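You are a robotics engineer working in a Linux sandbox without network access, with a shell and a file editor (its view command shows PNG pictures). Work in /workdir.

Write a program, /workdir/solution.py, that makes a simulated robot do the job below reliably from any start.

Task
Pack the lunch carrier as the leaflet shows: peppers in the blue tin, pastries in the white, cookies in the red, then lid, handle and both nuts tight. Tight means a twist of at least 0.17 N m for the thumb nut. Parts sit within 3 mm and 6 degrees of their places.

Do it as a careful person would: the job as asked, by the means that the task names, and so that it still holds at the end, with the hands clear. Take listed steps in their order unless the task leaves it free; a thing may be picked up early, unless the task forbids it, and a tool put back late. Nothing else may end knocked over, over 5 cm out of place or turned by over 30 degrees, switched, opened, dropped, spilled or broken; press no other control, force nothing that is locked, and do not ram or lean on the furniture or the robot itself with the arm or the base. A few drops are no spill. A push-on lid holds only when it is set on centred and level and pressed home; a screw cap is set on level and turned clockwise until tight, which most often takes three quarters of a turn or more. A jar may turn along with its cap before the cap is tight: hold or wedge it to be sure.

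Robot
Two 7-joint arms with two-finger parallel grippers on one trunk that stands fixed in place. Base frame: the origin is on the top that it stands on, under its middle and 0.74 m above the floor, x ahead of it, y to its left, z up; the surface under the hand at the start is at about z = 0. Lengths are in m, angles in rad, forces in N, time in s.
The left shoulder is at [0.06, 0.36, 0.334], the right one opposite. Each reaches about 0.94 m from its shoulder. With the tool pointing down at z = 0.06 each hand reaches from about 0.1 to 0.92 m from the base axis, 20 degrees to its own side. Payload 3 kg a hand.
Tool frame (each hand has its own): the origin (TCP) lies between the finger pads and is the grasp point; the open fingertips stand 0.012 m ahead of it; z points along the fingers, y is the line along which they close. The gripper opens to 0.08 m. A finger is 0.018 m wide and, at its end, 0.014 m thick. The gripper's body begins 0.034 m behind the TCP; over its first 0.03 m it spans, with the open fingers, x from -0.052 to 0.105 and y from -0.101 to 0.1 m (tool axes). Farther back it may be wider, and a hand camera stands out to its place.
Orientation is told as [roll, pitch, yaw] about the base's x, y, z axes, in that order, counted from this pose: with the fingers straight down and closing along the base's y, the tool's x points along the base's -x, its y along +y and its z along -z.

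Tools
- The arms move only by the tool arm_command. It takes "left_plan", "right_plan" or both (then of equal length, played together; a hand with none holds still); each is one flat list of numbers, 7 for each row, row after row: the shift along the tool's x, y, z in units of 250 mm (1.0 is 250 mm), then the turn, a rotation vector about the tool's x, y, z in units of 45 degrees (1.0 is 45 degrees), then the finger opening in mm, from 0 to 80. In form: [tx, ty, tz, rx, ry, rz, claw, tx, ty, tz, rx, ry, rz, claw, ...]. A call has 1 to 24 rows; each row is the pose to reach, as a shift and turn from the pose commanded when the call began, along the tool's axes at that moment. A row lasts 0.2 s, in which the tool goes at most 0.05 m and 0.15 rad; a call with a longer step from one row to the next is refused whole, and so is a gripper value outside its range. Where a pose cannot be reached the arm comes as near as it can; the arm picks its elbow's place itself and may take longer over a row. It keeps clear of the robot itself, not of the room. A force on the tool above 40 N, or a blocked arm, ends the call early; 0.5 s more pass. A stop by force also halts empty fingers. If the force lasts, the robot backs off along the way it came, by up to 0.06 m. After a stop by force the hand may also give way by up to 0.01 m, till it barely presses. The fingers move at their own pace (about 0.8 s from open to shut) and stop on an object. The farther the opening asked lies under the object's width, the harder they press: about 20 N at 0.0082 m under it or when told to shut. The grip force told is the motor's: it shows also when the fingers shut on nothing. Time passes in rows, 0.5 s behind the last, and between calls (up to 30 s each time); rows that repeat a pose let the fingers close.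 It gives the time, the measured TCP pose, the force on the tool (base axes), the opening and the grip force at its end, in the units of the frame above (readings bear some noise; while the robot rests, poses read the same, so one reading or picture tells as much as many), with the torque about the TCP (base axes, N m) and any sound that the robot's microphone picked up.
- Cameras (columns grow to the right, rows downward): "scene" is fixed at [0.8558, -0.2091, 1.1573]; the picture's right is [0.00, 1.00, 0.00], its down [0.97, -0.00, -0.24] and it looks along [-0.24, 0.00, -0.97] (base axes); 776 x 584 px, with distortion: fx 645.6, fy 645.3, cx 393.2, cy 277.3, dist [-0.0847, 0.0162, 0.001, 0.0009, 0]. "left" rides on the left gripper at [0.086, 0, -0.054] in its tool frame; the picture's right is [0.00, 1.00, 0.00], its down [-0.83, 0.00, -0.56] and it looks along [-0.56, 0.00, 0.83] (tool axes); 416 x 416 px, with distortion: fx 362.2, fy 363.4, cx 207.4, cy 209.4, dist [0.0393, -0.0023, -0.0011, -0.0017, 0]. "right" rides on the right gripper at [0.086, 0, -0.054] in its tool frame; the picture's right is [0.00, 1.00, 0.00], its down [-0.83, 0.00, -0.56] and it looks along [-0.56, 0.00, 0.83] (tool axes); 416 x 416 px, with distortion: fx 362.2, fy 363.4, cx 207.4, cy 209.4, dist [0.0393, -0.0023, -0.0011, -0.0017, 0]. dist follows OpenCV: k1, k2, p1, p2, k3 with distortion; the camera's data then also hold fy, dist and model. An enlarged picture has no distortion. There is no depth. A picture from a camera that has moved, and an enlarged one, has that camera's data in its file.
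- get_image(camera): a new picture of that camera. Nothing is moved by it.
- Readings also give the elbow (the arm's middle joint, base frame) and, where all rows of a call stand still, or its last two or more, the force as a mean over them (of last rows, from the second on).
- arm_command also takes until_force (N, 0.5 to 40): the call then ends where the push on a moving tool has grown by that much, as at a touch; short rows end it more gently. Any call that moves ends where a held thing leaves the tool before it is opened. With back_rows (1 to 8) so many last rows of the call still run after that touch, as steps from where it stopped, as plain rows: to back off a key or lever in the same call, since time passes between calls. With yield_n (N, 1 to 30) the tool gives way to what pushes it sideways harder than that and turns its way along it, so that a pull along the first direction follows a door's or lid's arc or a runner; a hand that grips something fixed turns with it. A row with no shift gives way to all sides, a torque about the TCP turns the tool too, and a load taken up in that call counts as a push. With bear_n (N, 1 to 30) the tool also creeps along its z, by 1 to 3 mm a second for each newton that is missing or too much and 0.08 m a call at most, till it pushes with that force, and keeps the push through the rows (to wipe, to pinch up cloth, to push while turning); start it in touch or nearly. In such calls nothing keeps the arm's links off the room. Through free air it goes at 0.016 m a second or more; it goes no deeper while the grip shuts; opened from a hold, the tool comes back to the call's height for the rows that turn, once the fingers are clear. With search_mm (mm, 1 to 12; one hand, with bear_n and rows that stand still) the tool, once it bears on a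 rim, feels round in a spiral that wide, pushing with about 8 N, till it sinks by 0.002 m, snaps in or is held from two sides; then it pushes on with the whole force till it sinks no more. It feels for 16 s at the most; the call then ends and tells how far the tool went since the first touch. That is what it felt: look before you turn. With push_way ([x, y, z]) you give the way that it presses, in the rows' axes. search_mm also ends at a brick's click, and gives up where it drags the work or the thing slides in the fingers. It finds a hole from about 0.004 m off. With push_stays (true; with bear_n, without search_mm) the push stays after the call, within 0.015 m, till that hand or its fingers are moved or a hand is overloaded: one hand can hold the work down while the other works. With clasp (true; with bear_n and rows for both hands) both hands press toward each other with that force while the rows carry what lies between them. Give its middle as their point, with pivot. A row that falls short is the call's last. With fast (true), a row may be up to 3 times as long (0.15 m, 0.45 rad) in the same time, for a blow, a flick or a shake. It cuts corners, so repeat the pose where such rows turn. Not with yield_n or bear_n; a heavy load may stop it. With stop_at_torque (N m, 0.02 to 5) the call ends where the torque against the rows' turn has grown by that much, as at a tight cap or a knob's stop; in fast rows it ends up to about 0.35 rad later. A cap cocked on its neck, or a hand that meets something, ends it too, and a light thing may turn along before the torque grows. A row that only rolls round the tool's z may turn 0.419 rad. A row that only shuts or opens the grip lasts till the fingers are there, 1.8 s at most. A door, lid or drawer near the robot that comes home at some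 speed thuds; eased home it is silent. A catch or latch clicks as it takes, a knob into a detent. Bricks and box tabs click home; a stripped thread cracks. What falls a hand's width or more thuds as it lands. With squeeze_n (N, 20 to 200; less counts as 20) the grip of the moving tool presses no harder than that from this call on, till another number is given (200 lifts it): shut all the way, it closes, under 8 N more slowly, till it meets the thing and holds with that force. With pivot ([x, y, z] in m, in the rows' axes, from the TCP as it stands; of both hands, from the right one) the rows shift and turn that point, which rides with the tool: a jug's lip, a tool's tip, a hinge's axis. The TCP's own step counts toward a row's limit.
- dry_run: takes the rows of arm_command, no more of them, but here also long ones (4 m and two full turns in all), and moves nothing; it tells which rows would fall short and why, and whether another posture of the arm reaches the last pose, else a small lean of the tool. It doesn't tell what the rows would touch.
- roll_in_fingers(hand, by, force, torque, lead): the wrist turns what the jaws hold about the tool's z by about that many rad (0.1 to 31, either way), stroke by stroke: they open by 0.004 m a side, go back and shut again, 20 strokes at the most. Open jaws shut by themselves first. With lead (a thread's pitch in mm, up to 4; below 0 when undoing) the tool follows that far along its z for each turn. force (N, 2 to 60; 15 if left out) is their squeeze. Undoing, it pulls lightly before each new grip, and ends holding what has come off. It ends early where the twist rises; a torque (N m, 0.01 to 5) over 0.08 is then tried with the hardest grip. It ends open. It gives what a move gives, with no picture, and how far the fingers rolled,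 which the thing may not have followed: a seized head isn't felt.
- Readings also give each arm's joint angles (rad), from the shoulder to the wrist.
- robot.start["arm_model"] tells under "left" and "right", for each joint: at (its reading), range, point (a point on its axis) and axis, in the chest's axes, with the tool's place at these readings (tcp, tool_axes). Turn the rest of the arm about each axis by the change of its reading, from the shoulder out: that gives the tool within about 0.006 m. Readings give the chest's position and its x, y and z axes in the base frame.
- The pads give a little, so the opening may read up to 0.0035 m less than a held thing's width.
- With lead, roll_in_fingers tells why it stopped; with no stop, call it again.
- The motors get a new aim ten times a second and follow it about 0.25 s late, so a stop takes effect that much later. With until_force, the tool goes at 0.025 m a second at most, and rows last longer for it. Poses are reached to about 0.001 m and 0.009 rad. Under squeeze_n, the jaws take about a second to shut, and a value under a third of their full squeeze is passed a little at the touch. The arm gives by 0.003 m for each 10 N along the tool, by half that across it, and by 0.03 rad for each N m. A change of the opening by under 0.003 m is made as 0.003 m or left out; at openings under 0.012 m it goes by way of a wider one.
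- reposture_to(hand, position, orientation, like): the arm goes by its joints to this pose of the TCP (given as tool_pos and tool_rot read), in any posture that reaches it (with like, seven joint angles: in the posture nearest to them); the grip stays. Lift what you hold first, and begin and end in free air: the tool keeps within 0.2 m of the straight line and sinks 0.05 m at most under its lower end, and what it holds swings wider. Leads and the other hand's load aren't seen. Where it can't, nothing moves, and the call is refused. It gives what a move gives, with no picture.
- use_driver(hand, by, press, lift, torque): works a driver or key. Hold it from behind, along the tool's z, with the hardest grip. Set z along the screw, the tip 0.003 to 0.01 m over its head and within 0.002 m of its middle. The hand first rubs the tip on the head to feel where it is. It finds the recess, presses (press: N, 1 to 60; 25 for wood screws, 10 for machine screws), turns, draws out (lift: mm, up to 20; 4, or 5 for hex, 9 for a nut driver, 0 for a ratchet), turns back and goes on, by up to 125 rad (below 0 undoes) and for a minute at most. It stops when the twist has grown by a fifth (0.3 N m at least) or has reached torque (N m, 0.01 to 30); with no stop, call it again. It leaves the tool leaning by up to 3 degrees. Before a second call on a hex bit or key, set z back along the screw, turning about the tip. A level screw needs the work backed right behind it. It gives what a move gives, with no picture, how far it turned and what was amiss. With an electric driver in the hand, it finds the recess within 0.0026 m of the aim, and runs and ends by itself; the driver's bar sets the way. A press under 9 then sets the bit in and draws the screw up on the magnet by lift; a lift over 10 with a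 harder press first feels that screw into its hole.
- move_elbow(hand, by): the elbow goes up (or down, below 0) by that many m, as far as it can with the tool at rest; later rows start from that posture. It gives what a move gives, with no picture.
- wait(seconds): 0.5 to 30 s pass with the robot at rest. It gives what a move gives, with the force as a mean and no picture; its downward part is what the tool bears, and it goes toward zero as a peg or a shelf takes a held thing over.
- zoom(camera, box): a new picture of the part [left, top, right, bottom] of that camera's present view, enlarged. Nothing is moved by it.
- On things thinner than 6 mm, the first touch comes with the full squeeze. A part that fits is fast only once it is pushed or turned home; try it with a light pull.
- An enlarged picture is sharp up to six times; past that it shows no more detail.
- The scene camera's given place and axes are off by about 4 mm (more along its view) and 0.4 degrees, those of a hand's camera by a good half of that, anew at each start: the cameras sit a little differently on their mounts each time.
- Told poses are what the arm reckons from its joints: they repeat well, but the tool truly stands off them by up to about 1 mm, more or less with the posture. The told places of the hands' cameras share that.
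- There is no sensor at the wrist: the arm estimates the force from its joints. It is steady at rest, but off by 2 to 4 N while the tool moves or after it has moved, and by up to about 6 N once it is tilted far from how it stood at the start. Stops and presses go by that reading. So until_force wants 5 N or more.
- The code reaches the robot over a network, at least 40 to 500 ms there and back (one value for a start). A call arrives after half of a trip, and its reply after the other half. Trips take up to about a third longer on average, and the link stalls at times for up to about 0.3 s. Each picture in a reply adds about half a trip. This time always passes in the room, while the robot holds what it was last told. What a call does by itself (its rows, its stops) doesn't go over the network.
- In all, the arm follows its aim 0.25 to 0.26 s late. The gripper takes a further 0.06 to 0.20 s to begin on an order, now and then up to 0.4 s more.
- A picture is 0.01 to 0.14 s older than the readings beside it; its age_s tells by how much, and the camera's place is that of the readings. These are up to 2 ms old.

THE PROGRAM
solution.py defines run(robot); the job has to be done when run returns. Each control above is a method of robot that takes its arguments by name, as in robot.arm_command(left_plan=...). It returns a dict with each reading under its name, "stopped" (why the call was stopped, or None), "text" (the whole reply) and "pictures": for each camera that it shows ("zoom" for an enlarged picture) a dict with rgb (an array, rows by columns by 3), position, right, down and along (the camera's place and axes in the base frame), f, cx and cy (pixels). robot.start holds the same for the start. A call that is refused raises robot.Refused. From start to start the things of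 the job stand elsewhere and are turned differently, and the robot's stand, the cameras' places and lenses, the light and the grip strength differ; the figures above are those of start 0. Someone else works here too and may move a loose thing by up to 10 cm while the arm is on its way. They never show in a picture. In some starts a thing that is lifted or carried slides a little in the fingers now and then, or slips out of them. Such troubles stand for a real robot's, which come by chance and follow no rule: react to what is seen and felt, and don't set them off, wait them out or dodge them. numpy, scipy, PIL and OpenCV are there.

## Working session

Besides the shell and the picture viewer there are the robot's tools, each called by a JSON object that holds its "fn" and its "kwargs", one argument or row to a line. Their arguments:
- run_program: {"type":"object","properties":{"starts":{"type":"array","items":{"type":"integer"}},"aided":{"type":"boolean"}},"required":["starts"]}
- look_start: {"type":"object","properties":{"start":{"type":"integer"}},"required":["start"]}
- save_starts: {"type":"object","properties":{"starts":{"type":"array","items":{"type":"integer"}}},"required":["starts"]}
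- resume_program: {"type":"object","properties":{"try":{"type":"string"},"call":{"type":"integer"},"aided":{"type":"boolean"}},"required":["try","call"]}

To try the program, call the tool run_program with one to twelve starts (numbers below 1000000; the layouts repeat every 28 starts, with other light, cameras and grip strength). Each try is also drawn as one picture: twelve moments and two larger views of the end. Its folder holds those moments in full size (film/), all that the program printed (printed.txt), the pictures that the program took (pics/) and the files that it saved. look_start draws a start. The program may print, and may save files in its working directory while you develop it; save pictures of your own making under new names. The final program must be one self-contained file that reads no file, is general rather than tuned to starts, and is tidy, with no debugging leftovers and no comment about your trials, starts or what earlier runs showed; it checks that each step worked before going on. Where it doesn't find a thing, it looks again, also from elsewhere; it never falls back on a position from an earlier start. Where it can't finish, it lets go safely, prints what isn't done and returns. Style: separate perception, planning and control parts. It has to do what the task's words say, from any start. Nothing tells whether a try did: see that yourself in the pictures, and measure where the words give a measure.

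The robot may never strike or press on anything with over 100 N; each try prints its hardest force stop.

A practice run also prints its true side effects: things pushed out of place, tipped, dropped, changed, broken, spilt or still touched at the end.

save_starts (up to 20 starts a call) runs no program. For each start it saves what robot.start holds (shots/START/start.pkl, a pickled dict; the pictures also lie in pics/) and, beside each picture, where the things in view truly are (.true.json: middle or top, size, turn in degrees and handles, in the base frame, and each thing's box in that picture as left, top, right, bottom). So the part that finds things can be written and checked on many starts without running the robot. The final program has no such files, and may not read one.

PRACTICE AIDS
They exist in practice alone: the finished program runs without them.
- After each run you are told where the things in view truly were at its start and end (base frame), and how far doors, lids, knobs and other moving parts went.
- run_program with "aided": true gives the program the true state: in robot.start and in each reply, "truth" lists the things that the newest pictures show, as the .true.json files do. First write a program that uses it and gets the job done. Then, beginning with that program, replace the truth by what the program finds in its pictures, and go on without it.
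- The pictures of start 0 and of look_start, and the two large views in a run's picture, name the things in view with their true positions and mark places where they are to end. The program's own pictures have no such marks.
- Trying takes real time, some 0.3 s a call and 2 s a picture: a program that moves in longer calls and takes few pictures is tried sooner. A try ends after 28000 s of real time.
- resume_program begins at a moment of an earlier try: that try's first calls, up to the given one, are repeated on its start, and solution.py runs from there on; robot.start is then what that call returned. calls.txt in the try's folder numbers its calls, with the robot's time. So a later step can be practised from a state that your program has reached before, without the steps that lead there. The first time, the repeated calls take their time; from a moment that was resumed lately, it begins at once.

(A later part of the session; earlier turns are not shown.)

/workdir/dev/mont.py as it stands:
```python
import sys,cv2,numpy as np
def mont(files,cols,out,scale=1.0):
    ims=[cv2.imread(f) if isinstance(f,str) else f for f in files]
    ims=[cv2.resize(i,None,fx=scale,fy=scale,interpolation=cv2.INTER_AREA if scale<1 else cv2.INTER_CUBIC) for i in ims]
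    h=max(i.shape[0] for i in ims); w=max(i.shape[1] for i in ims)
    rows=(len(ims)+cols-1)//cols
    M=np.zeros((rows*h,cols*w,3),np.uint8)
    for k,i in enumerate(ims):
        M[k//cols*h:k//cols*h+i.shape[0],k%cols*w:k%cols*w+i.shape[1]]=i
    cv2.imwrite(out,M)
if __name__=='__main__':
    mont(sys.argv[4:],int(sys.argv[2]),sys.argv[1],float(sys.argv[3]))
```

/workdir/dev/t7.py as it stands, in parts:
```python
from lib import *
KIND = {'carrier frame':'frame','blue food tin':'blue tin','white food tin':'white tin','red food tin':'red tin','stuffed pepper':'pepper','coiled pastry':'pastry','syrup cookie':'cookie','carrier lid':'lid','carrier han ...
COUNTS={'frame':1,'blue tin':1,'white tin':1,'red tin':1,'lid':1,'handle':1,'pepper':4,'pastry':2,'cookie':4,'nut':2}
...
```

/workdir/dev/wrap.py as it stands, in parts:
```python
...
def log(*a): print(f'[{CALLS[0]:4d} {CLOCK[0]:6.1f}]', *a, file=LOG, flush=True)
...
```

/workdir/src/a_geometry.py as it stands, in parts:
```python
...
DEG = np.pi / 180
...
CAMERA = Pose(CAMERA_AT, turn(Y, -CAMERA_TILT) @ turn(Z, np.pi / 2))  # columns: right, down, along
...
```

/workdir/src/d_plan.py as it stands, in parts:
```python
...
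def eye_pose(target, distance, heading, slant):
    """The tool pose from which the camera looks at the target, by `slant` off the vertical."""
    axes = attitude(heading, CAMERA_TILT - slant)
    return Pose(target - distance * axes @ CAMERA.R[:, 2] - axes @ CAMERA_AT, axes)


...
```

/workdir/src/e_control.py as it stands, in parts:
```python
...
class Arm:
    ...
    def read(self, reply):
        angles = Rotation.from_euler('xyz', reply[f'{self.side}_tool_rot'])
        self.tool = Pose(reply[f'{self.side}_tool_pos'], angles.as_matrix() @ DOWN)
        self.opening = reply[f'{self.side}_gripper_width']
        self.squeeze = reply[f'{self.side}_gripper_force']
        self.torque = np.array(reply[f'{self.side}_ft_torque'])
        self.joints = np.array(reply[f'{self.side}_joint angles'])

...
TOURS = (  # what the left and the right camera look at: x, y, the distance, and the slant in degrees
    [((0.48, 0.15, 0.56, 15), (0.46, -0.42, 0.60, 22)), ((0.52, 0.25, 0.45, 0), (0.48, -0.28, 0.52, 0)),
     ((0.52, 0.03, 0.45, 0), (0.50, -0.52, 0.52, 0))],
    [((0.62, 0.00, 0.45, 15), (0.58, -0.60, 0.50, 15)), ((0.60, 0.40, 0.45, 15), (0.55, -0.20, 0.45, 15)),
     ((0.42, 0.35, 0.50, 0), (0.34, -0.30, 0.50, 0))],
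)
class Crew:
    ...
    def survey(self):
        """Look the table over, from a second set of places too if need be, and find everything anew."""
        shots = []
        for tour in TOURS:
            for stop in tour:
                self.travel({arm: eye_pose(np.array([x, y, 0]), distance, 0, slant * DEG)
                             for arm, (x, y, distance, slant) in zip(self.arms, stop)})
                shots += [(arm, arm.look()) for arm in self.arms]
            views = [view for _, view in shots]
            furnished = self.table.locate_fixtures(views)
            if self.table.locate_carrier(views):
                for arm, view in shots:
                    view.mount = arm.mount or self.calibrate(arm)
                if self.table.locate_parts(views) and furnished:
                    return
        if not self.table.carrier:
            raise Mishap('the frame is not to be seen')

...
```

View /workdir/runs/028_start2/fit035_gauge.jpg

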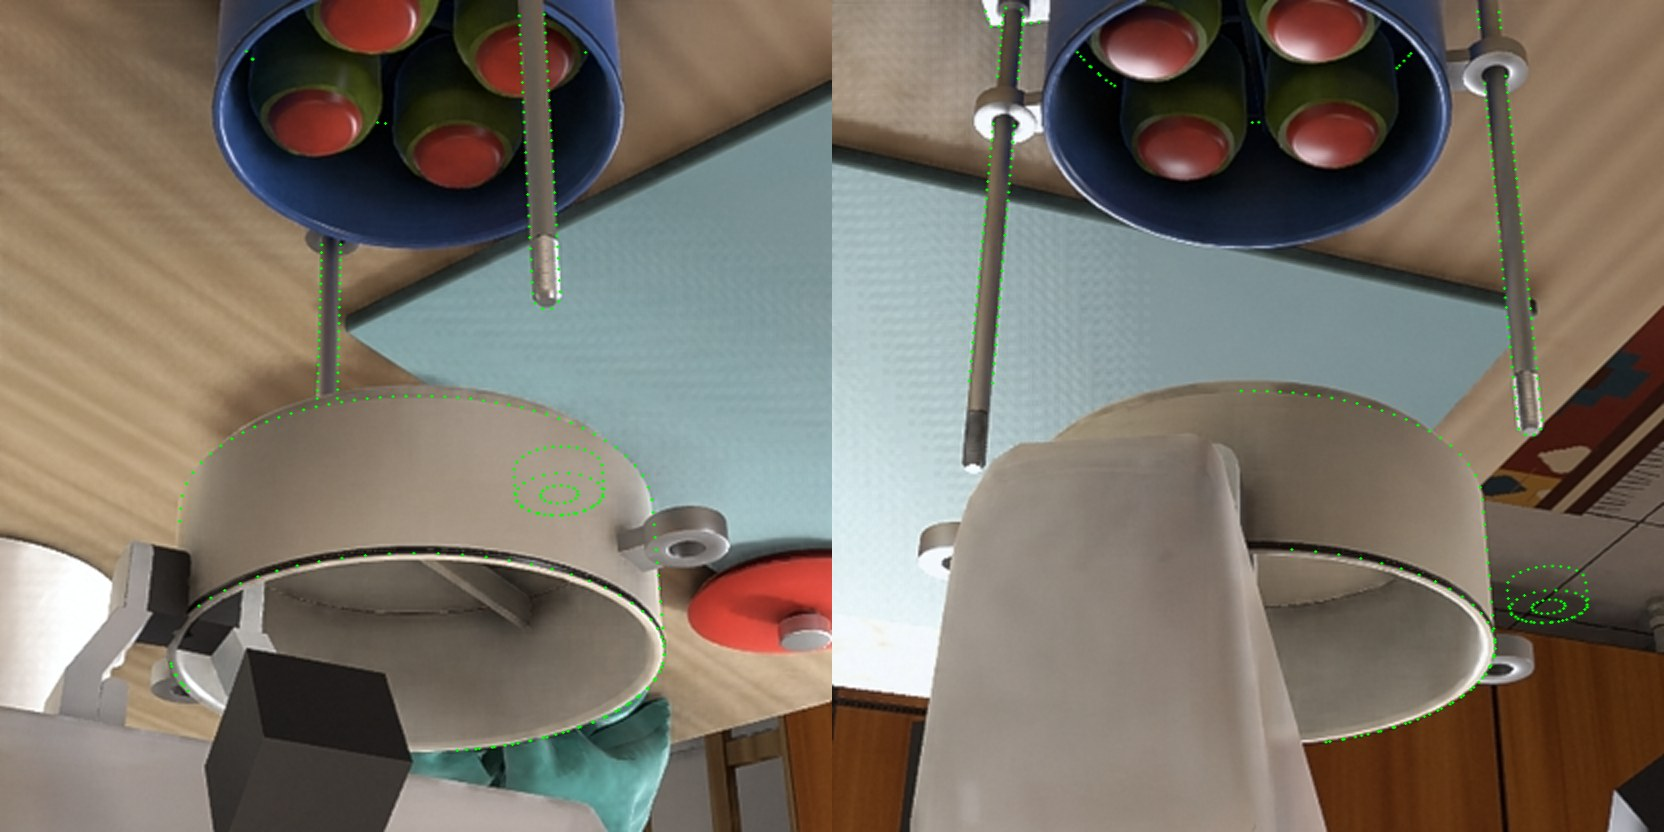

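```bash
cd /workdir; cat src/b_fit.py
```

```text
# ======================================================================================================
# Perception: pictures, and the fitting of known shapes to their edges
# ======================================================================================================

class View:
    """One picture with its camera. `blinds` are placed solids that may hide what is looked for."""

    def __init__(self, picture, mount=None, blinds=()):
        self.rgb = np.asarray(picture['rgb'])
        axes = np.c_[picture['right'], picture['down'], picture['along']]
        self.told = Pose(picture['position'], Rotation.from_matrix(axes).as_matrix())
        self.mount = mount or Pose()
        self.focal = np.array([picture['f'], picture.get('fy', picture['f'])], float)
        self.middle = np.array([picture['cx'], picture['cy']], float)
        self.lens = np.array(picture.get('dist', np.zeros(5)), float)
        self.size = np.array(self.rgb.shape[1::-1])
        self.blinds = list(blinds)
        self.slip = np.zeros(3)
        red, green, blue = cv2.split(cv2.GaussianBlur(self.rgb.astype(np.float32), (0, 0), 0.8))
        self.tones = cv2.merge([(red + green + blue) / 3, 1.6 * (red - green), 1.6 * ((red + green) / 2 - blue)])

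    @property
    def camera(self):
        return (self.told @ self.mount).shifted(self.slip)

    def project(self, points):
        local = self.camera.inverse()(np.atleast_2d(points))
        x, y = np.clip(local[:, :2] / np.maximum(local[:, 2:], 1e-3), -2, 2).T
        k1, k2, p1, p2, _ = self.lens
        r2 = x * x + y * y
        grow = 1 + k1 * r2 + k2 * r2 * r2
        bent = np.c_[x * grow + 2 * p1 * x * y + p2 * (r2 + 2 * x * x),
                     y * grow + p1 * (r2 + 2 * y * y) + 2 * p2 * x * y]
        return bent * self.focal + self.middle

    def rays(self, pixels):
        matrix = np.array([[self.focal[0], 0, self.middle[0]], [0, self.focal[1], self.middle[1]], [0, 0, 1]])
        flat = cv2.undistortPoints(np.array(pixels, float).reshape(-1, 1, 2), matrix, self.lens)[:, 0]
        return unit(np.c_[flat, np.ones(len(flat))] @ self.camera.R.T)

    def on_plane(self, pixels, z):
        rays, eye = self.rays(pixels), self.camera.p
        return eye + rays * (z - eye[2]) / np.minimum(rays[:, 2:], -1e-3)

    def scale(self, point):
        """Pixels per metre at a point."""
        return self.focal[0] / max((point - self.camera.p) @ self.camera.R[:, 2], 0.02)

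    @cached_property
    def free_area(self):
        """A mask of the picture without its border and its blinds."""
        mask = np.pad(np.ones(self.size[::-1] - 6, np.uint8), 3)
        for solid, pose, _ in self.blinds:
            if self.camera.inverse()(pose(solid.points))[:, 2].min() > 0.01:
                hull = cv2.convexHull(self.project(pose(solid.points)).astype(np.int32))
                cv2.fillConvexPoly(mask, hull, 0)
        return cv2.erode(mask, np.ones((9, 9)))

    def inside(self, pixels, border=3):
        return ((pixels > border) & (pixels < self.size - 1 - border)).all(1)

    def sees(self, points, blinds=()):
        """Which points lie in the picture and are not hidden."""
        points = np.atleast_2d(points)
        seen, eye = self.inside(self.project(points)), self.camera.p
        for solid, pose, margin in itertools.chain(self.blinds, blinds):
            back = pose.inverse()
            seen &= ~solid.hides(back(points), back(eye), margin)
        return seen


def sample(image, pixels):
    pixels = np.asarray(pixels, np.float32)
    return cv2.remap(image, pixels[..., 0], pixels[..., 1], cv2.INTER_LINEAR, borderMode=cv2.BORDER_REPLICATE)


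def blinds_of(bodies, margin=0.7 * MM):
    return [(solid, body.pose, margin) for body in bodies for solid in body.shape.solids]


def outline(view, points):
    """Evenly spaced points on the outline of a convex piece, with the outline's direction."""
    pixels = view.project(points)
    order = cv2.convexHull(pixels.astype(np.float32), returnPoints=False)[:, 0]
    order = np.append(order, order[0])
    run = np.r_[0, np.cumsum(np.linalg.norm(np.diff(pixels[order], axis=0), axis=1))]
    count = int(np.clip(run[-1] / 4, 12, 110))
    stations = (np.arange(count) + 0.5) * run[-1] / count
    leg = np.clip(np.searchsorted(run, stations) - 1, 0, len(order) - 2)
    share = ((stations - run[leg]) / np.maximum(run[leg + 1] - run[leg], 1e-9))[:, None]
    start, end = points[order[leg]], points[order[leg + 1]]
    return start + share * (end - start), unit(end - start)


def contours(view, body, blinds=()):
    """The visible contour points of a body and their normals in the picture."""
    solids = body.shape.solids
    curves = [outline(view, body.pose(solid.points)) for solid in solids if solid.drawn]
    curves += [(body.pose(points), tangents @ body.pose.R.T) for points, tangents in body.shape.edges]
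    points, tangents = (np.vstack(part) for part in zip(*curves))
    lifted = points + unit(view.camera.p - points) * 2.5 * MM
    seen = view.sees(lifted, [(solid, body.pose, -0.35 * MM) for solid in solids] + list(blinds))
    points, tangents = points[seen], tangents[seen]
    run = unit(view.project(points + tangents * 1e-4) - view.project(points))
    return points, np.c_[run[:, 1], -run[:, 0]]


def edge_peaks(view, pixels, normals, reach):
    """Along each normal, the offsets and strengths (0 to 1) of the clearest edges within reach."""
    step = max(1.0, reach / 16)
    offsets = np.arange(-reach - 2 * step, reach + 2.01 * step, step)
    along = np.c_[-normals[:, 1], normals[:, 0]][:, None]
    spots = pixels[:, None] + offsets[None, :, None] * normals[:, None]
    profile = sum(sample(view.tones, spots + side * 1.5 * along) for side in (-1, 0, 1)) / 3
    slope = np.linalg.norm(profile[:, 2:] - profile[:, :-2], axis=2) / (profile[:, 1:-1, 0] + 50)
    before, here, after = slope[:, :-2], slope[:, 1:-1], slope[:, 2:]
    strength = np.where((here >= before) & (here > after), here ** 2 / (here ** 2 + 0.11 ** 2), 0)
    fine = 0.5 * (before - after) / np.minimum(before - 2 * here + after, -1e-9)
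    best = np.argsort(-strength * np.exp(-0.5 * (offsets[2:-2] / reach) ** 2), axis=1)[:, :4]
    rows = np.arange(len(pixels))[:, None]
    return offsets[2:-2][best] + step * np.clip(fine[rows, best], -1, 1), strength[rows, best]


def belief(shifts, turns, axes=np.eye(3)):
    """How firmly a pose is known, from its spreads in millimetres and degrees along and about some axes."""
    spreads = np.broadcast_to(shifts, 3) * MM, np.broadcast_to(turns, 3) * DEG
    return block_diag(*(axes @ np.diag(spread ** -2.0) @ axes.T for spread in spreads))


LOOSE = belief(5, 10)
RESTING = belief((20, 20, 0.02), (0.01, 0.01, 20))  # flat on its support, anywhere
STANDING = belief((2.5, 2.5, 0.02), (0.01, 0.01, 1.5))  # flat on its support, about where it was last seen
MOUNTED, FIXED = belief(2, 0.3), belief(1e-4, 1e-5)
PRESENT, CERTAIN = 0.38, 0.5  # the least quality of a fit that counts: for an expected pose, and for any pose
EDGE_NOISE = 2.0  # pixels; neighbouring samples share their errors, so this is set high


def fit(bodies, views, beliefs, reach=4 * MM, scenery=(), calibrate=False, nudge=()):
    """Move the bodies until their contours lie on the pictures' edges. Returns the merit of the outcome.

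    `beliefs` tells for each body how firmly its present pose is known. Each view may slip off its told place a little;
    with `calibrate`, the mount of the camera that took them is fitted too. `nudge` offsets the start of the search.
    Each body's quality is set to the share of its contour that found an edge.
    """
    starts = [Pose(body.centre, body.pose.R) for body in bodies]
    first_view, first_mount = 6 * len(bodies), 6 * len(bodies) + 3 * len(views)
    slip = (0.4 if calibrate else 1.2) * MM
    prior = block_diag(*beliefs, np.eye(3 * len(views)) / slip ** 2, MOUNTED if calibrate else FIXED)

    def offsets():
        moves = [np.r_[body.centre - start.p, turn_vector(body.pose.R @ start.R.T)] for body, start in zip(bodies, starts)]
        mount = np.r_[views[0].mount.p, turn_vector(views[0].mount.R)] * calibrate
        return np.concatenate(moves + [view.slip for view in views] + [mount])

    def move(change):
        for b, body in enumerate(bodies):
            rotation = turn(change[6 * b + 3:6 * b + 6]) @ body.pose.R
            body.pose = Pose(body.centre + change[6 * b:6 * b + 3] - rotation @ body.shape.centre, rotation)
        for v, view in enumerate(views):
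            view.slip = view.slip + change[first_view + 3 * v:first_view + 3 * v + 3]
            if calibrate:
                view.mount = view.mount @ Pose(change[first_mount:first_mount + 3], turn(change[first_mount + 3:]))

    move(np.r_[nudge, np.zeros(len(prior) - len(nudge))] - offsets() * (np.arange(len(prior)) >= first_view))
    for narrowing in (1.0, 0.5, 0.25, 0.1):
        marks = []
        for (b, body), (v, view) in itertools.product(enumerate(bodies), enumerate(views)):
            others = blinds_of([other for other in (*bodies, *scenery) if other is not body])
            points, normals = contours(view, body, others)
            if len(points) > 5:
                span = max(3.0, reach * narrowing * view.scale(body.centre))
                pixels = view.project(points)
                peaks, strengths = edge_peaks(view, pixels, normals, span)
                targets = (pixels * normals).sum(1)[:, None] + peaks
                marks.append((b, v, body.pose.inverse()(points), normals, targets, strengths, span))
        for tightening in (0.6, 0.45, 0.33):
            normal_matrix, pull, support = prior.copy(), -prior @ offsets(), np.zeros((len(bodies), 2))
            for b, v, local, normals, targets, strengths, span in marks:
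                body, view = bodies[b], views[v]
                points, camera = body.pose(local), view.camera
                misses = targets - (view.project(points) * normals).sum(1)[:, None]
                likely = strengths * np.exp(-0.5 * (misses / (span * tightening)) ** 2)
                miss = (likely * misses).sum(1) / (likely.sum(1) + 1e-9)
                weight = likely.sum(1) / (likely.sum(1) + 0.25) / max(EDGE_NOISE, span * tightening) ** 2
                seen = camera.inverse()(points)
                slope = np.c_[normals, -(normals * seen[:, :2]).sum(1) / seen[:, 2]] * view.focal[0] / seen[:, 2:]
                world = slope @ camera.R.T
                jacobian = np.c_[world, np.cross(points - body.centre, world), -world, -slope, -np.cross(seen, slope)]
                if body.shape.round:
                    jacobian[:, 3:6] -= np.outer(jacobian[:, 3:6] @ body.pose.R[:, 2], body.pose.R[:, 2])
                slots = np.r_[6 * b + np.arange(6), first_view + 3 * v + np.arange(3), first_mount + np.arange(6)]
                normal_matrix[np.ix_(slots, slots)] += jacobian.T @ (jacobian * weight[:, None])
                pull[slots] += jacobian.T @ (weight * miss)
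                tolerance = max(1.2, 0.4 * MM * view.scale(body.centre))
                support[b] += (strengths * np.exp(-0.5 * (misses / tolerance) ** 2)).max(1).sum(), len(points)
            move(np.linalg.solve(normal_matrix, pull))
    for body, (found, sought) in zip(bodies, support):
        body.quality = found / max(sought, 25)
    return sum(body.quality for body in bodies) - 0.003 * offsets() @ prior @ offsets()


def fit_well(bodies, views, beliefs, reach=4 * MM, scenery=(), calibrate=False):
    """Fit from several starts and keep the best outcome, since a contour may lock on to a neighbouring edge."""
    poses, nudges = [body.pose for body in bodies], [()]
    for b, (body, firmness) in enumerate(zip(bodies, beliefs)):
        for block, step in ((np.s_[:3], 4 * MM), (np.s_[3:], 5 * DEG))[:1 if body.shape.round else 2]:
            values, axes = np.linalg.eigh(firmness[block, block])
            nudges += [np.r_[np.zeros(6 * b + (block.start or 0)), side * step * axis]
                       for value, axis in zip(values, axes.T) if value ** -0.5 > 0.39 * step for side in SIDES]

    def merit(nudge):
        for body, pose in zip(bodies, poses):
            body.pose = pose
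        return fit(bodies, views, beliefs, reach, scenery, calibrate, nudge)

    merit(max(nudges, key=merit))
```

```bash
cd /workdir; sed -n '/^class Solid/,/^UPPER_ARM/p' src/a_geometry.py; cat dev/lib.py dev/det.py
```

```text
class Solid:
    """A convex piece. With a floor it is a cup, open at its top: what lies inside is seen through the opening."""

    def __init__(self, points, coarse=None, floor=None, drawn=True, paint=None):
        self.points, self.coarse = points, points if coarse is None else coarse
        self.planes = np.unique(ConvexHull(self.coarse).equations.round(5), axis=0)
        self.middle = (self.points.min(0) + self.points.max(0)) / 2
        self.radius = np.linalg.norm(self.points - self.middle, axis=1).max()
        self.floor, self.drawn, self.paint = floor, drawn, paint

    def moved(self, pose):
        floor = None if self.floor is None else self.floor + pose.p[2] / MM
        return Solid(pose(self.points), pose(self.coarse), floor, self.drawn, self.paint)

    def distance(self, points):
        """A lower bound of each point's distance from the piece; negative inside."""
        return (points @ self.planes[:, :3].T + self.planes[:, 3]).max(1)

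    @cached_property
    def skin(self):
        """Points all over the surface; of a cup, round the inside of its rim too and not over its opening."""
        spacing = 4 * MM if self.radius < 0.15 else 12 * MM
        spans = [np.linspace(a, b, int((b - a) / spacing) + 2) for a, b in zip(self.points.min(0), self.points.max(0))]
        grid = np.stack(np.meshgrid(*spans), -1).reshape(-1, 3)
        heights = grid @ self.planes[:, :3].T + self.planes[:, 3]
        depth = heights.max(1, keepdims=True)
        points = (grid - depth * self.planes[heights.argmax(1), :3])[np.abs(depth[:, 0]) < spacing / 2]
        points = np.vstack([points, self.points[::1 + len(self.points) // 100]])
        if self.floor is not None:
            rim = circle(TIN_INSIDE, self.points[:, 2].max() / MM, count=120)
            points = np.vstack([points[np.hypot(points[:, 0], points[:, 1]) > TIN_INSIDE * MM], rim])
        return points

    def hides(self, points, eye, margin):
        """Which points are hidden from the eye by the piece, grown by the margin."""
        rays = unit(eye - points)
        near = np.linalg.norm(np.cross(self.middle - points, rays), axis=1) < self.radius + abs(margin)
        hidden = np.zeros(len(points), bool)
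        if near.any():
            height = points[near] @ self.planes[:, :3].T + self.planes[:, 3] - margin
            rate = rays[near] @ self.planes[:, :3].T
            reach = -height / np.where(np.abs(rate) < 1e-9, 1e-9, rate)
            enter = np.where(rate < -1e-9, reach, 0.0).max(1)
            exits = np.where(rate >= -1e-9, reach, np.inf)
            leave = np.minimum(exits.min(1), np.linalg.norm(eye - points[near], axis=1))
            through = enter < leave
            if self.floor is not None:
                by_the_top = self.planes[exits.argmin(1), 2] > 0.99
                rim = points[near] + rays[near] * leave[:, None]
                in_opening = np.hypot(rim[:, 0], rim[:, 1]) < TIN_INSIDE * MM
                through &= ~(by_the_top & in_opening & (np.hypot(points[near, 0], points[near, 1]) < TIN_OUTSIDE * MM))
            hidden[near] = through
        return hidden


def lathe(profile, x=0.0, **options):
    """A convex solid of revolution from (radius, z) pairs."""
    facets = 32 if max(r for r, _ in profile) > 40 else 16
    return Solid(np.vstack([circle(r, z, x, 64) for r, z in profile]),
                 np.vstack([circle(r, z, x, facets) for r, z in profile]), **options)


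def corners(xs, ys, zs):
    return np.array(list(itertools.product(xs, ys, zs)), float) * MM


def ring(radius, z, x=0.0):
    """A round edge as points and their tangents."""
    points = circle(radius, z, x, int(np.clip(radius * 2.5, 16, 72)))
    return points, unit(np.roll(points, -1, 0) - np.roll(points, 1, 0))


def line(start, end, count):
    start, end = np.array(start) * MM, np.array(end) * MM
    shares = (np.arange(count)[:, None] + 0.5) / count
    return start + shares * (end - start), np.tile(unit(end - start), (count, 1))


@dataclass
class Shape:
    """What a part looks like: convex pieces, whose outlines show, and sharp edges."""
    solids: list
    edges: list
    centre: np.ndarray
    radius: float
    round: bool = True
    foot: float = 0.0  # the radius, in millimetres, of a base that is not drawn

    @cached_property
    def skin(self):
        return np.vstack([solid.skin for solid in self.solids])


ROD_X, ROD_TOP = 70.0, 165.0
TIN_OUTSIDE, TIN_INSIDE, TIN_FOOT, TIN_FLOOR, DIVIDER_TOP = 57.0, 54.6, 6.0, 6.0, 15.0
TIN_HEIGHT = {'blue tin': 56.0, 'white tin': 44.0, 'red tin': 36.0}
LUG_TOP, LUG_BOTTOM = 10.0, 16.0  # below the tin's rim
MAT_TOP = 8.0
SIDES = (-1, 1)


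def tin_shape(height, crossed, paint):
    solids = [lathe([(TIN_OUTSIDE, TIN_FOOT), (TIN_OUTSIDE, height - 0.2)], floor=TIN_FLOOR, paint=paint),
              Solid(corners((-1.4, 1.4), (-53, 53), (TIN_FLOOR, DIVIDER_TOP)), drawn=False)]
    if crossed:
        solids.append(Solid(corners((-53, 53), (-1.4, 1.4), (TIN_FLOOR, DIVIDER_TOP)), drawn=False))
    edges = [ring(TIN_OUTSIDE, height - 0.2)]
    for side in SIDES:
        solids.append(lathe([(9, height - LUG_BOTTOM), (9, height - LUG_TOP)], side * ROD_X))
        edges += [ring(radius, height - LUG_TOP, side * ROD_X) for radius in (3.8, 8.8)]
    return Shape(solids, edges, np.array([0, 0, height - 10]) * MM, 80 * MM, round=False, foot=53)


def frame_shape():
    solids = [lathe([(57, 0), (57, 9.3)], floor=4.3, paint='pale')]
    for side in SIDES:
        solids.append(Solid(corners((side * 56, side * 79.5), (-8.75, 8.75), (0, 4))))
        solids.append(lathe([(3, 8), (3, ROD_TOP - 1.5), (2, ROD_TOP)], side * ROD_X))
    return Shape(solids, [ring(57, 9.3)], np.array([0, 0, 75]) * MM, 115 * MM, round=False)


def lid_shape():
    solids = [lathe([(57, 6.3), (57, 8.3), (40, 12.4), (12, 14.3)], paint='red'),
              lathe([(13, 17.3), (13, 25.8), (12.6, 26.3)], paint='steel')]
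    return Shape(solids, [ring(12.8, 26.2)], np.array([0, 0, 12]) * MM, 58 * MM, foot=53)


def handle_shape():
    grip = np.vstack([circle(r, x, count=16) for r, x in ((6, -25.7), (7.75, -13), (7.75, 13), (6, 25.7))])
    solids = [Solid(corners((-63.5, 63.5), (-10, 10), (0, 3.8)), paint='steel'),
              Solid(grip @ turn(Y, np.pi / 2).T + Z * 36.2 * MM, paint='wood')]
    edges = []
    for side in SIDES:
        solids.append(lathe([(9, 0), (9, 3.8)], side * ROD_X))
        solids.append(lathe([(2, 4), (2, 32)], side * 34))
        edges.append(ring(3.7, 3.8, side * ROD_X))
    return Shape(solids, edges, np.array([0, 0, 14]) * MM, 80 * MM, round=False)


def round_shape(profiles, paints, edges=()):
    solids = [lathe(profile, paint=paint) for profile, paint in zip(profiles, paints)]
    top = max(z for profile in profiles for _, z in profile)
    radius = max(np.hypot(r, z - top / 2) for profile in profiles for r, z in profile)
    return Shape(solids, [ring(r, z) for r, z in edges], Z * top / 2 * MM, radius * MM)


def mat_shape(depth, width):
    solid = Solid(corners((-depth / 2, depth / 2), (-width / 2, width / 2), (0, MAT_TOP)), paint='pale')
    return Shape([solid], [], solid.middle, solid.radius, round=False)


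def leaflet_shape():
    """A sheet that leans back on its stand, with the origin at the middle of its foot."""
    stand = Solid(np.vstack([corners((0, -200), (-211, 211), (0,)), corners((-150,), (-211, 211), (260,))]),
                  drawn=False, paint='paper')
    edges = [line((0, -211, 0), (0, 211, 0), 50)] + [line((0, 211 * side, 0), (-86, 211 * side, 150), 25) for side in SIDES]
    return Shape([stand], edges, np.array([-25, 0, 20]) * MM, stand.radius, round=False)


SHAPES = {
    'frame': frame_shape(),
    'lid': lid_shape(),
    'handle': handle_shape(),
    'blue tin': tin_shape(TIN_HEIGHT['blue tin'], True, 'blue'),
    'white tin': tin_shape(TIN_HEIGHT['white tin'], False, 'pale'),
    'red tin': tin_shape(TIN_HEIGHT['red tin'], True, 'red'),
    'pepper': round_shape([[(11, 0), (18.2, 6), (19.6, 27), (15.75, 37)], [(13.6, 37), (12, 40), (4, 41.4)]],
                          ['green', 'red']),
    'pastry': round_shape([[(20.7, 0), (22.8, 2), (24.4, 6), (24.5, 17.5), (23.3, 19.8), (18, 21.2)]], ['baked']),
    'cookie': round_shape([[(14, 0), (17.8, 2.2), (19.85, 4.3), (19.85, 10.7), (16, 16), (6, 19.3)], [(4.5, 19), (4, 21), (1, 22)]],
                          ['baked', None]),
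    'nut': round_shape([[(12.3, 0), (12.3, 12)]], ['brass'], [(12.2, 12), (3.2, 12)]),
    'food mat': mat_shape(300, 330),
    'tin mat': mat_shape(300, 370),
    'leaflet': leaflet_shape(),
}
MATS = ('food mat', 'tin mat')
FIXTURES = (*MATS, 'leaflet')
FOODS = ('pepper', 'pastry', 'cookie')
FALLEN_TILT = {'pepper': 86 * DEG, 'nut': 90 * DEG, 'handle': 94 * DEG}  # how the parts that can fall over come to lie
PARTS = {'blue tin': 1, 'pepper': 4, 'white tin': 1, 'pastry': 2, 'red tin': 1, 'cookie': 4, 'lid': 1, 'handle': 1, 'nut': 2}


@dataclass(eq=False)
class Body:
    """A part at a pose."""
    kind: str
    pose: Pose
    quality: float = 0.0
    shape: Shape = None

    def __post_init__(self):
        self.shape = self.shape or SHAPES[self.kind]

    @property
    def centre(self):
        return self.pose(self.shape.centre)

    @property
    def skin(self):
        return self.pose(self.shape.skin)

    @property
    def fallen(self):
        return self.pose.tilt > 50 * DEG

    def distance(self, points):
        local = self.pose.inverse()(np.atleast_2d(points))
        return np.min([solid.distance(local) for solid in self.shape.solids], axis=0)

    def at(self, pose):
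        return Body(self.kind, pose, self.quality, self.shape)


def united(first, *others):
    """Bodies that stand on one another, as one body with the pose of the first."""
    pieces = [(body.shape, first.pose.inverse() @ body.pose) for body in (first, *others)]
    solids = [solid.moved(pose) for shape, pose in pieces for solid in shape.solids]
    edges = [(pose(points), tangents @ pose.R.T) for shape, pose in pieces for points, tangents in shape.edges]
    return Body(first.kind, first.pose, shape=replace(first.shape, solids=solids, edges=edges))


# The hand in its tool frame: z along the fingers, y along their travel.
FINGER_TIP = 12 * MM
CAMERA_AT = np.array([86, 0, -54]) * MM
CAMERA_TILT = np.arctan2(0.563, 0.8264)
CAMERA = Pose(CAMERA_AT, turn(Y, -CAMERA_TILT) @ turn(Z, np.pi / 2))  # columns: right, down, along
FINGER = [Solid(corners((-9, 9), (0, 14.5), (12, -6))),
          Solid(np.vstack([corners((-9.5, 9.5), (4, 15.5), (-5,)), corners((-10.5, 10.5), (8, 22), (-16,)),
                           corners((-10.5, 10.5), (10, 27.5), (-26, -34))]))]
CAMERA_HOUSING = Solid(CAMERA(corners((-14, 14), (-14, 14), (-27, -1))))
HAND = [
    Solid(np.vstack([corners((-19, 19), (-102, 102), (-34,)), corners((-21, 21), (-102, 102), (-106,)),
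                     corners((-32, 32), (-18, 18), (-92, -106))])),
    Solid(corners((-53, -28), (-17, 17), (-41, -78))),
    Solid(np.vstack([corners((28,), (-6, 6), (-85, -98)), corners((90,), (-6, 6), (-60, -73))])),
    lathe([(45, -106), (45, -165), (52, -190), (52, -290)]),
    Solid(corners((-26, 26), (-102, 102), (-106, -148))),
    CAMERA_HOUSING,
]


def hand_pieces(tool, opening):
    """The hand's convex pieces, each with its pose."""
    places = [tool @ Pose(side * opening / 2 * Y, np.diag([side, side, 1.0])) for side in SIDES]
    return list(itertools.product(FINGER, places)) + [(piece, tool) for piece in HAND]


@lru_cache(maxsize=32)
def hand_skin(opening):
    """Points all over the hand, in its tool frame."""
    return np.vstack([pose(piece.skin) for piece, pose in hand_pieces(Pose(), opening)])


UPPER_ARM, FOREARM, ELBOW_OFFSET = 316 * MM, 384 * MM, 82.5 * MM  # the elbow stands off the axes of both links
import glob, json, sys, time, pickle, os
sys.path.insert(0,'/workdir/dev')
from mont import mont
for _f in sorted(glob.glob('/workdir/src/[a-z]_*.py')):
    exec(compile(open(_f).read(), _f, 'exec'))
np.set_printoptions(precision=4, suppress=True, linewidth=170)
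def loadpic(f):
    d = json.load(open(f[:-4] + '.json')); d['rgb'] = cv2.imread(f)[:, :, ::-1].copy(); return d
def tool_of(view): return view.told @ CAMERA.inverse()
def loadview(f, mount=None, opening=0.08):
    v = View(loadpic(f), mount)
    if opening is not None: v.blinds = [(s, p, 1.5*MM) for s, p in hand_pieces(tool_of(v), opening)[:4]]
    return v
def draw(view, bodies, k=2, scenery=(), col=(0,255,0)):
    im = cv2.resize(np.ascontiguousarray(view.rgb[:, :, ::-1]), None, fx=k, fy=k, interpolation=cv2.INTER_CUBIC)
    for b in bodies:
        P, N = contours(view, b, blinds_of([o for o in (*bodies, *scenery) if o is not b]))
        if len(P):
            for u in view.project(P):
                cv2.circle(im, tuple(np.round(((u + 0.5) * k - 0.5) * 16).astype(int)), 16, col, -1, cv2.LINE_AA, 4)
    return im
def fmt(b): return f"{b.kind} p={np.round(b.pose.p*1000,2)} yaw={b.pose.yaw/DEG:.2f} tilt={b.pose.tilt/DEG:.1f} q={b.quality:.2f}"
def survey_views(d):
    fs = [f for f in sorted(glob.glob(d + '/pics/*.png')) if '000_' not in f][:6]
    return [loadview(f) for f in fs]
def survey_truth(d):
    T = {}
    for l in json.load(open(d + '/truth.json')):
        for t in l: T[(t['name'], round(t['centre'][0], 2), round(t['centre'][1], 2))] = t
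    return list(T.values())
def unplain(t): return Body(t[0], Pose(t[1], t[2]))
def loadfit(f):
    d = pickle.load(open(f, 'rb')); V = []
    for v in d['views']:
        R = v['told'][1]
        V.append(View(dict(rgb=cv2.imdecode(v['png'], 1), position=v['told'][0], right=R[:, 0], down=R[:, 1], along=R[:, 2], f=v['focal'][0], fy=v['focal'][1], cx=v['middle'][0], cy=v['middle'][1], dist=v['lens']),
                      Pose(*v['mount']), [((FINGER + HAND)[i], Pose(p, R), m) for i, p, R, m in v['blinds']]))
    d['views'] = V
    for k in ('bodies', 'after', 'scenery', 'mats'):
        if d.get(k): d[k] = [unplain(t) for t in d[k]]
    return d
"""state01.txt -> v/detN.pkl, and compare with the truth"""
import sys, pickle, json, glob, numpy as np
exec(''.join(open(f).read() for f in sorted(glob.glob('/workdir/src/[a-c]_*.py'))))
NAMES = {'carrier frame': 'frame', 'blue food tin': 'blue tin', 'white food tin': 'white tin', 'red food tin': 'red tin', 'stuffed pepper': 'pepper', 'coiled pastry': 'pastry', 'syrup cookie': 'cookie', 'carrier lid': 'lid', 'carrier handle': 'handle'}
for run in sys.argv[1:]:
    s = int(run.split('start')[1]) % 28
    st = eval(open(f'{run}/state01.txt').read().replace('np.float64', ''))
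    pickle.dump({k: [(t[0], np.array(t[1]), np.array(t[2])) for t in v] for k, v in st['table'].items()}, open(f'/workdir/v/det{s}.pkl', 'wb'))
    bodies = [Body(t[0], Pose(t[1], t[2])) for v in st['table'].values() for t in v]
    T = json.load(open(glob.glob(f'/workdir/shots/{s}/pics/*scene.true.json')[0])); T = T if isinstance(T, list) else T.get('things', T)
    out = []
    for t in T:
        k = NAMES.get(t['name'])
        if not k: continue
        c = [b for b in bodies if b.kind == k]
        if not c: out.append(f'{k} MISSING'); continue
        mid = lambda b: b.pose((b.shape.skin.min(0) + b.shape.skin.max(0)) / 2)
        b = min(c, key=lambda b: np.linalg.norm(mid(b) - t['centre'])); e = np.linalg.norm((mid(b) - t['centre'])[:2]) / MM
        dy = 0 if b.shape.round or b.fallen else wrap(b.pose.yaw / DEG - t['yaw'], 180)
        if e > 2.5 or abs(dy) > 2.5 or abs(b.pose.tilt / DEG - t['tilt']) > 5: out.append(f"{k} err {e:.1f} yaw {dy:.1f} tilt {b.pose.tilt / DEG:.0f}/{t['tilt']}")
    print(s, len(bodies), 'nuts', [(int(b.pose.p[0] / MM), int(b.pose.p[1] / MM), int(b.pose.tilt / DEG)) for b in bodies if b.kind == 'nut'], '; '.join(out))
```

```bash
cd /workdir; for d in runs/*; do echo -n "$(basename $d):$(ls $d/pics 2>/dev/null | grep -c png)$( [ -f $d/state01.txt ] && echo s)$( [ -s $d/truth.txt ] && echo t) "; done; echo; ls runs/028_start2/pics | grep png | head -60 | tr '\n' ' '; head -c 1500 runs/028_start2/truth.txt; cat /tmp/t3.py; du -sh runs; df -h . | tail -1
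```

```text
003_start22:3 004_start0:10 005_start0:27 006_start0:10 007_start0:21 008_start0:9 008_start10:9 008_start2:9 008_start22:9 008_start4:9 008_start8:9 009_start0:4 009_start10:21 009_start2:3 009_start4:16 009_start8:21 010_start0:12 010_start10:3 010_start4:3 010_start8:3 011_start0:3 011_start10:3 011_start2:3 011_start8:3 012_start12:6 012_start16:7 012_start2:7 012_start8:7 013_start0:9 013_start1:9 013_start10:9 013_start11:9 013_start12:9 013_start14:9 013_start15:9 013_start18:9 013_start22:9 013_start25:9 013_start27:9 013_start8:9 014_start10:55s 014_start20:27s 014_start25:44s 014_start26:52s 015_start10:3 015_start20:3 016_start10:4 017_start10:31 018_start0:79st 018_start10:158st 018_start20:172st 018_start26:179st 019_start10:3 020_start26:41t 021_start10:3 022_start0:165st 022_start10:147st 022_start13:90st 022_start22:90st 023_start22:3 024_start11:15st 024_start12:15st 024_start14:15st 024_start15:15st 024_start16:15st 024_start2:21st 024_start3:15st 024_start4:15st 024_start5:15st 024_start6:15st 024_start7:15st 024_start9:15st 025_start11:201st 025_start13:156st 025_start14:143st 025_start22:159st 026_start11:4 026_start20:4 026_start22:4 026_start26:4 027_start13:159st 027_start17:151st 027_start22:171st 027_start27:151st 028_start16:186st 028_start18:49st 028_start2:152st 028_start6:144st 
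000_left.png 000_right.png 000_scene.png 002_left.png 003_right.png 006_left.png 007_right.png 009_left.png 010_right.png 014_zoom.png 016_zoom.png 022_zoom.png 026_zoom.png 029_zoom.png 031_zoom.png 034_left.png 035_right.png 039_left.png 040_right.png 042_left.png 043_right.png 048_right.png 050_right.png 053_right.png 058_right.png 062_right.png 065_zoom.png 067_zoom.png 070_right.png 075_zoom.png 077_zoom.png 083_left.png 088_left.png 090_zoom.png 091_left.png 096_zoom.png 098_zoom.png 103_left.png 107_left.png 111_zoom.png 112_left.png 117_zoom.png 119_zoom.png 121_left.png 124_left.png 128_left.png 133_left.png 143_left.png 147_left.png 149_zoom.png 150_left.png 155_zoom.png 157_zoom.png 160_left.png 161_right.png 164_left.png 165_right.png 167_left.png 168_right.png 171_left.png 2 left [('carrier frame', [0.506, -0.17, 0.082], -153.0, 0, [0.0, 0.165], {}), ('blue food tin', [0.576, -0.423, 0.036], -24.0, 0, [0.008, 0.064], {}), ('white food tin', [0.658, -0.619, 0.03], 88.0, 0, [0.008, 0.052], {}), ('red food tin', [0.341, -0.441, 0.023], 43.0, 6, [-0.004, 0.051], {}), ('stuffed pepper', [0.656, -0.1, 0.019], -179.0, 86, [-0.009, 0.047], {}), ('stuffed pepper', [0.657, 0.025, 0.029], -33.0, 0, [0.008, 0.049], {}), ('stuffed pepper', [0.631, 0.21, 0.029], 49.0, 0, [0.008, 0.049], {}), ('stuffed pepper', [0.653, 0.309, 0.019], -11.0, 86, [-0.009, 0.047], {}), ('coiled pastry', [0.542, -0.02, 0.019], 173.0, 0, [0.008, 0.029], {}), ('coiled pastry', [0.555, 0.075, 0.019], 90.0, 0, [0.008, 0.029], {}), ('syrup cookie', [0.478, -0.02, 0.019], 90.0, 0, [0.008, 0.03], {}), ('syrup cookie', [0.478, 0.058, 0.019], 90.0, 0, [0.008, 0.03], {}), ('syrup cookie', [0.412, 0.18, 0.019], 144.0, 0, [0.008, 0.03], {}), ('syrup cookie', [0.401, 0.259, 0.019], -30.0, 0, [0.008, 0.03],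 {}), ('carrier lid', [0.39, -0.616, 0.021], 82.0, 0, [0.008, 0.034], {}), ('carrier handle', [0.408, 0.06, 0.03], 90.0, 0, [0.008, 0.052], {})]
3 right [('carrier frame', [0.506, -0.17, 0.082], -153.0, 0, [0.0, 0.165], {}), ('blue food tin', [0.576, -0.423, 0.036], -24.0, 0, [0.008, 0.064], {}), ('white food tin', [0.658, -0.619, 0.03], 88.0, 0, [0.008, 0.052], {}), ('red food tin', [0.341, -0.441, 0.023], 43.0, 6, [-0.004, 0.051], {}), ('stuffed pepper', [0.656, -0.1, 0.019], -179.0, 86, [import sys, re; sys.path.insert(0,'/workdir/dev')
from lib import *
for d in sys.argv[1:]:
    D = f'/workdir/runs/{d}'
    L = open(D + '/log.txt').read().split('\n')
    pics = [f for f in sorted(glob.glob(D + '/pics/*.png')) if 'scene' not in f]
    want = (eye_pose(np.array([0.48,0.15,0]), 0.56, 0, 15*DEG) @ CAMERA).p
    firsts = [k for k, f in enumerate(pics) if 'left' in f and np.linalg.norm(np.array(json.load(open(f[:-4]+'.json'))['position']) - want) < 0.01]
    step = 0; n = -1
    for i, l in enumerate(L):
        m = re.search(r'===== (\d+)', l)
        if m: step = int(m.group(1))
        if 'survey ->' in l: n += 1
        if 'survey ->' in l and step:
            call = int(l[1:5]); st = eval(open(f'{D}/state{step:02d}.txt').read())
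            fs = pics[firsts[n]:firsts[n]+6]
            V = [loadview(f, Pose(*st['arms']['left' if 'left' in f else 'right'][:2])) for f in fs]
            T = Table(); T.carrier = [unplain(t) for t in st['table']['carrier']]
            t = time.process_time(); ok = T.locate_carrier(V)
            old = [x for x in L[i:i+25] if x.startswith('frame')][0]
            print(d, call, [os.path.basename(f)[:3] for f in fs][::5], ok, fmt(T.frame), '| old', old, f'cpu {time.process_time()-t:.1f}')
2.0G	runs
/dev/vda        252G  3.6G   78G   5% /
```

```bash
cd /workdir; cat > dev/survcache.py <<'E'
"""Collect all surveys of aided runs with their truth -> v/surveys.pkl"""
import sys, re; sys.path.insert(0,'/workdir/dev')
from lib import *
NAMES = {'carrier frame': 'frame', 'blue food tin': 'blue tin', 'white food tin': 'white tin', 'red food tin': 'red tin', 'stuffed pepper': 'pepper', 'coiled pastry': 'pastry', 'syrup cookie': 'cookie', 'carrier lid': 'lid', 'carrier handle': 'handle', 'thumb nut': 'nut'}
out = []
for D in sorted(glob.glob('/workdir/runs/0[2-9][0-9]_*')):
    if not os.path.exists(D + '/state01.txt') or not os.path.getsize(D + '/truth.txt'): continue
    L = open(D + '/log.txt').read().split('\n')
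    TR = [(int(l.split()[0]), eval(l.split(' ', 2)[2])) for l in open(D + '/truth.txt')]
    pics = [f for f in sorted(glob.glob(D + '/pics/*.png'), key=lambda f: int(os.path.basename(f).split('_')[0])) if 'scene' not in f and '000_' not in f]
    pos = [np.array(json.load(open(f[:-4]+'.json'))['position']) for f in pics]
    want = [(eye_pose(np.array([*t[0][0][:2], 0]), t[0][0][2], 0, t[0][0][3]*DEG) @ CAMERA).p for t in TOURS]
    firsts, seconds = ([k for k, f in enumerate(pics) if 'left' in f and np.linalg.norm(pos[k] - w) < 0.01] for w in want)
    step, n = 1, -1
    for i, l in enumerate(L):
        m = re.search(r'===== (\d+)', l)
        if m: step = int(m.group(1))
        if re.search(r'\] survey$', l): n += 1; begin = int(l[1:5])
        if 'survey ->' in l and n < len(firsts):
            end = int(l[1:5]); st = eval(open(f'{D}/state{step:02d}.txt').read().replace('np.float64', ''))
            fs = pics[firsts[n]:firsts[n]+6]
            nxt = [k for k in seconds if firsts[n] < k < (firsts[n+1] if n + 1 < len(firsts) else 1e9)]
            T = {}
            for c, ts in TR:
                if begin < c <= end:
                    for t in ts:
                        if t[0] in NAMES and not any(k[0] == t[0] and np.linalg.norm(np.subtract(k[1], t[1])) < 0.01 for k in T): T[(t[0], tuple(t[1]))] = (NAMES[t[0]], np.array(t[1]), t[2], t[3])
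            out.append(dict(name=f'{os.path.basename(D)}@{end}', files=fs, more=pics[nxt[0]:nxt[0]+6] if nxt else [], arms=st['arms'], truth=list(T.values()), carrier=st['table']['carrier'], fixtures=st['table']['fixtures']))
pickle.dump(out, open('/workdir/v/surveys.pkl', 'wb'))
print(len(out), [(s['name'], len(s['more'])) for s in out])
E
python3 dev/survcache.py
```

```text
68 [('022_start0@32', 6), ('022_start0@140', 0), ('022_start10@22', 0), ('022_start13@23', 0), ('022_start13@203', 0), ('022_start13@226', 0), ('022_start13@249', 0), ('022_start22@23', 0), ('022_start22@248', 0), ('022_start22@305', 0), ('022_start22@362', 0), ('024_start11@24', 0), ('024_start12@24', 0), ('024_start14@24', 0), ('024_start15@25', 0), ('024_start16@24', 0), ('024_start2@34', 6), ('024_start3@25', 0), ('024_start4@25', 0), ('024_start5@24', 0), ('024_start6@25', 0), ('024_start7@24', 0), ('024_start9@24', 0), ('025_start11@24', 0), ('025_start11@254', 0), ('025_start11@382', 0), ('025_start11@449', 0), ('025_start13@24', 0), ('025_start13@197', 0), ('025_start13@224', 0), ('025_start13@247', 0), ('025_start13@402', 0), ('025_start13@418', 0), ('025_start13@433', 0), ('025_start14@24', 0), ('025_start22@25', 0), ('025_start22@251', 0), ('025_start22@279', 6), ('025_start22@326', 6), ('025_start22@348', 6), ('025_start22@370', 6), ('027_start13@24', 0), ('027_start13@384', 0), ('027_start13@399', 0), ('027_start13@416', 0), ('027_start17@25', 0), ('027_start17@380', 0), ('027_start22@25', 0), ('027_start22@518', 0), ('027_start22@552', 0), ('027_start22@599', 0), ('027_start27@24', 0), ('027_start27@519', 0), ('028_start16@24', 0), ('028_start16@47', 0), ('028_start16@249', 0), ('028_start16@274', 0), ('028_start16@375', 0), ('028_start18@25', 0), ('028_start2@35', 6), ('028_start2@152',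 6), ('028_start2@174', 6), ('028_start2@188', 0), ('028_start2@306', 6), ('028_start2@319', 0), ('028_start2@333', 0), ('028_start2@348', 0), ('028_start6@25', 0)]
```

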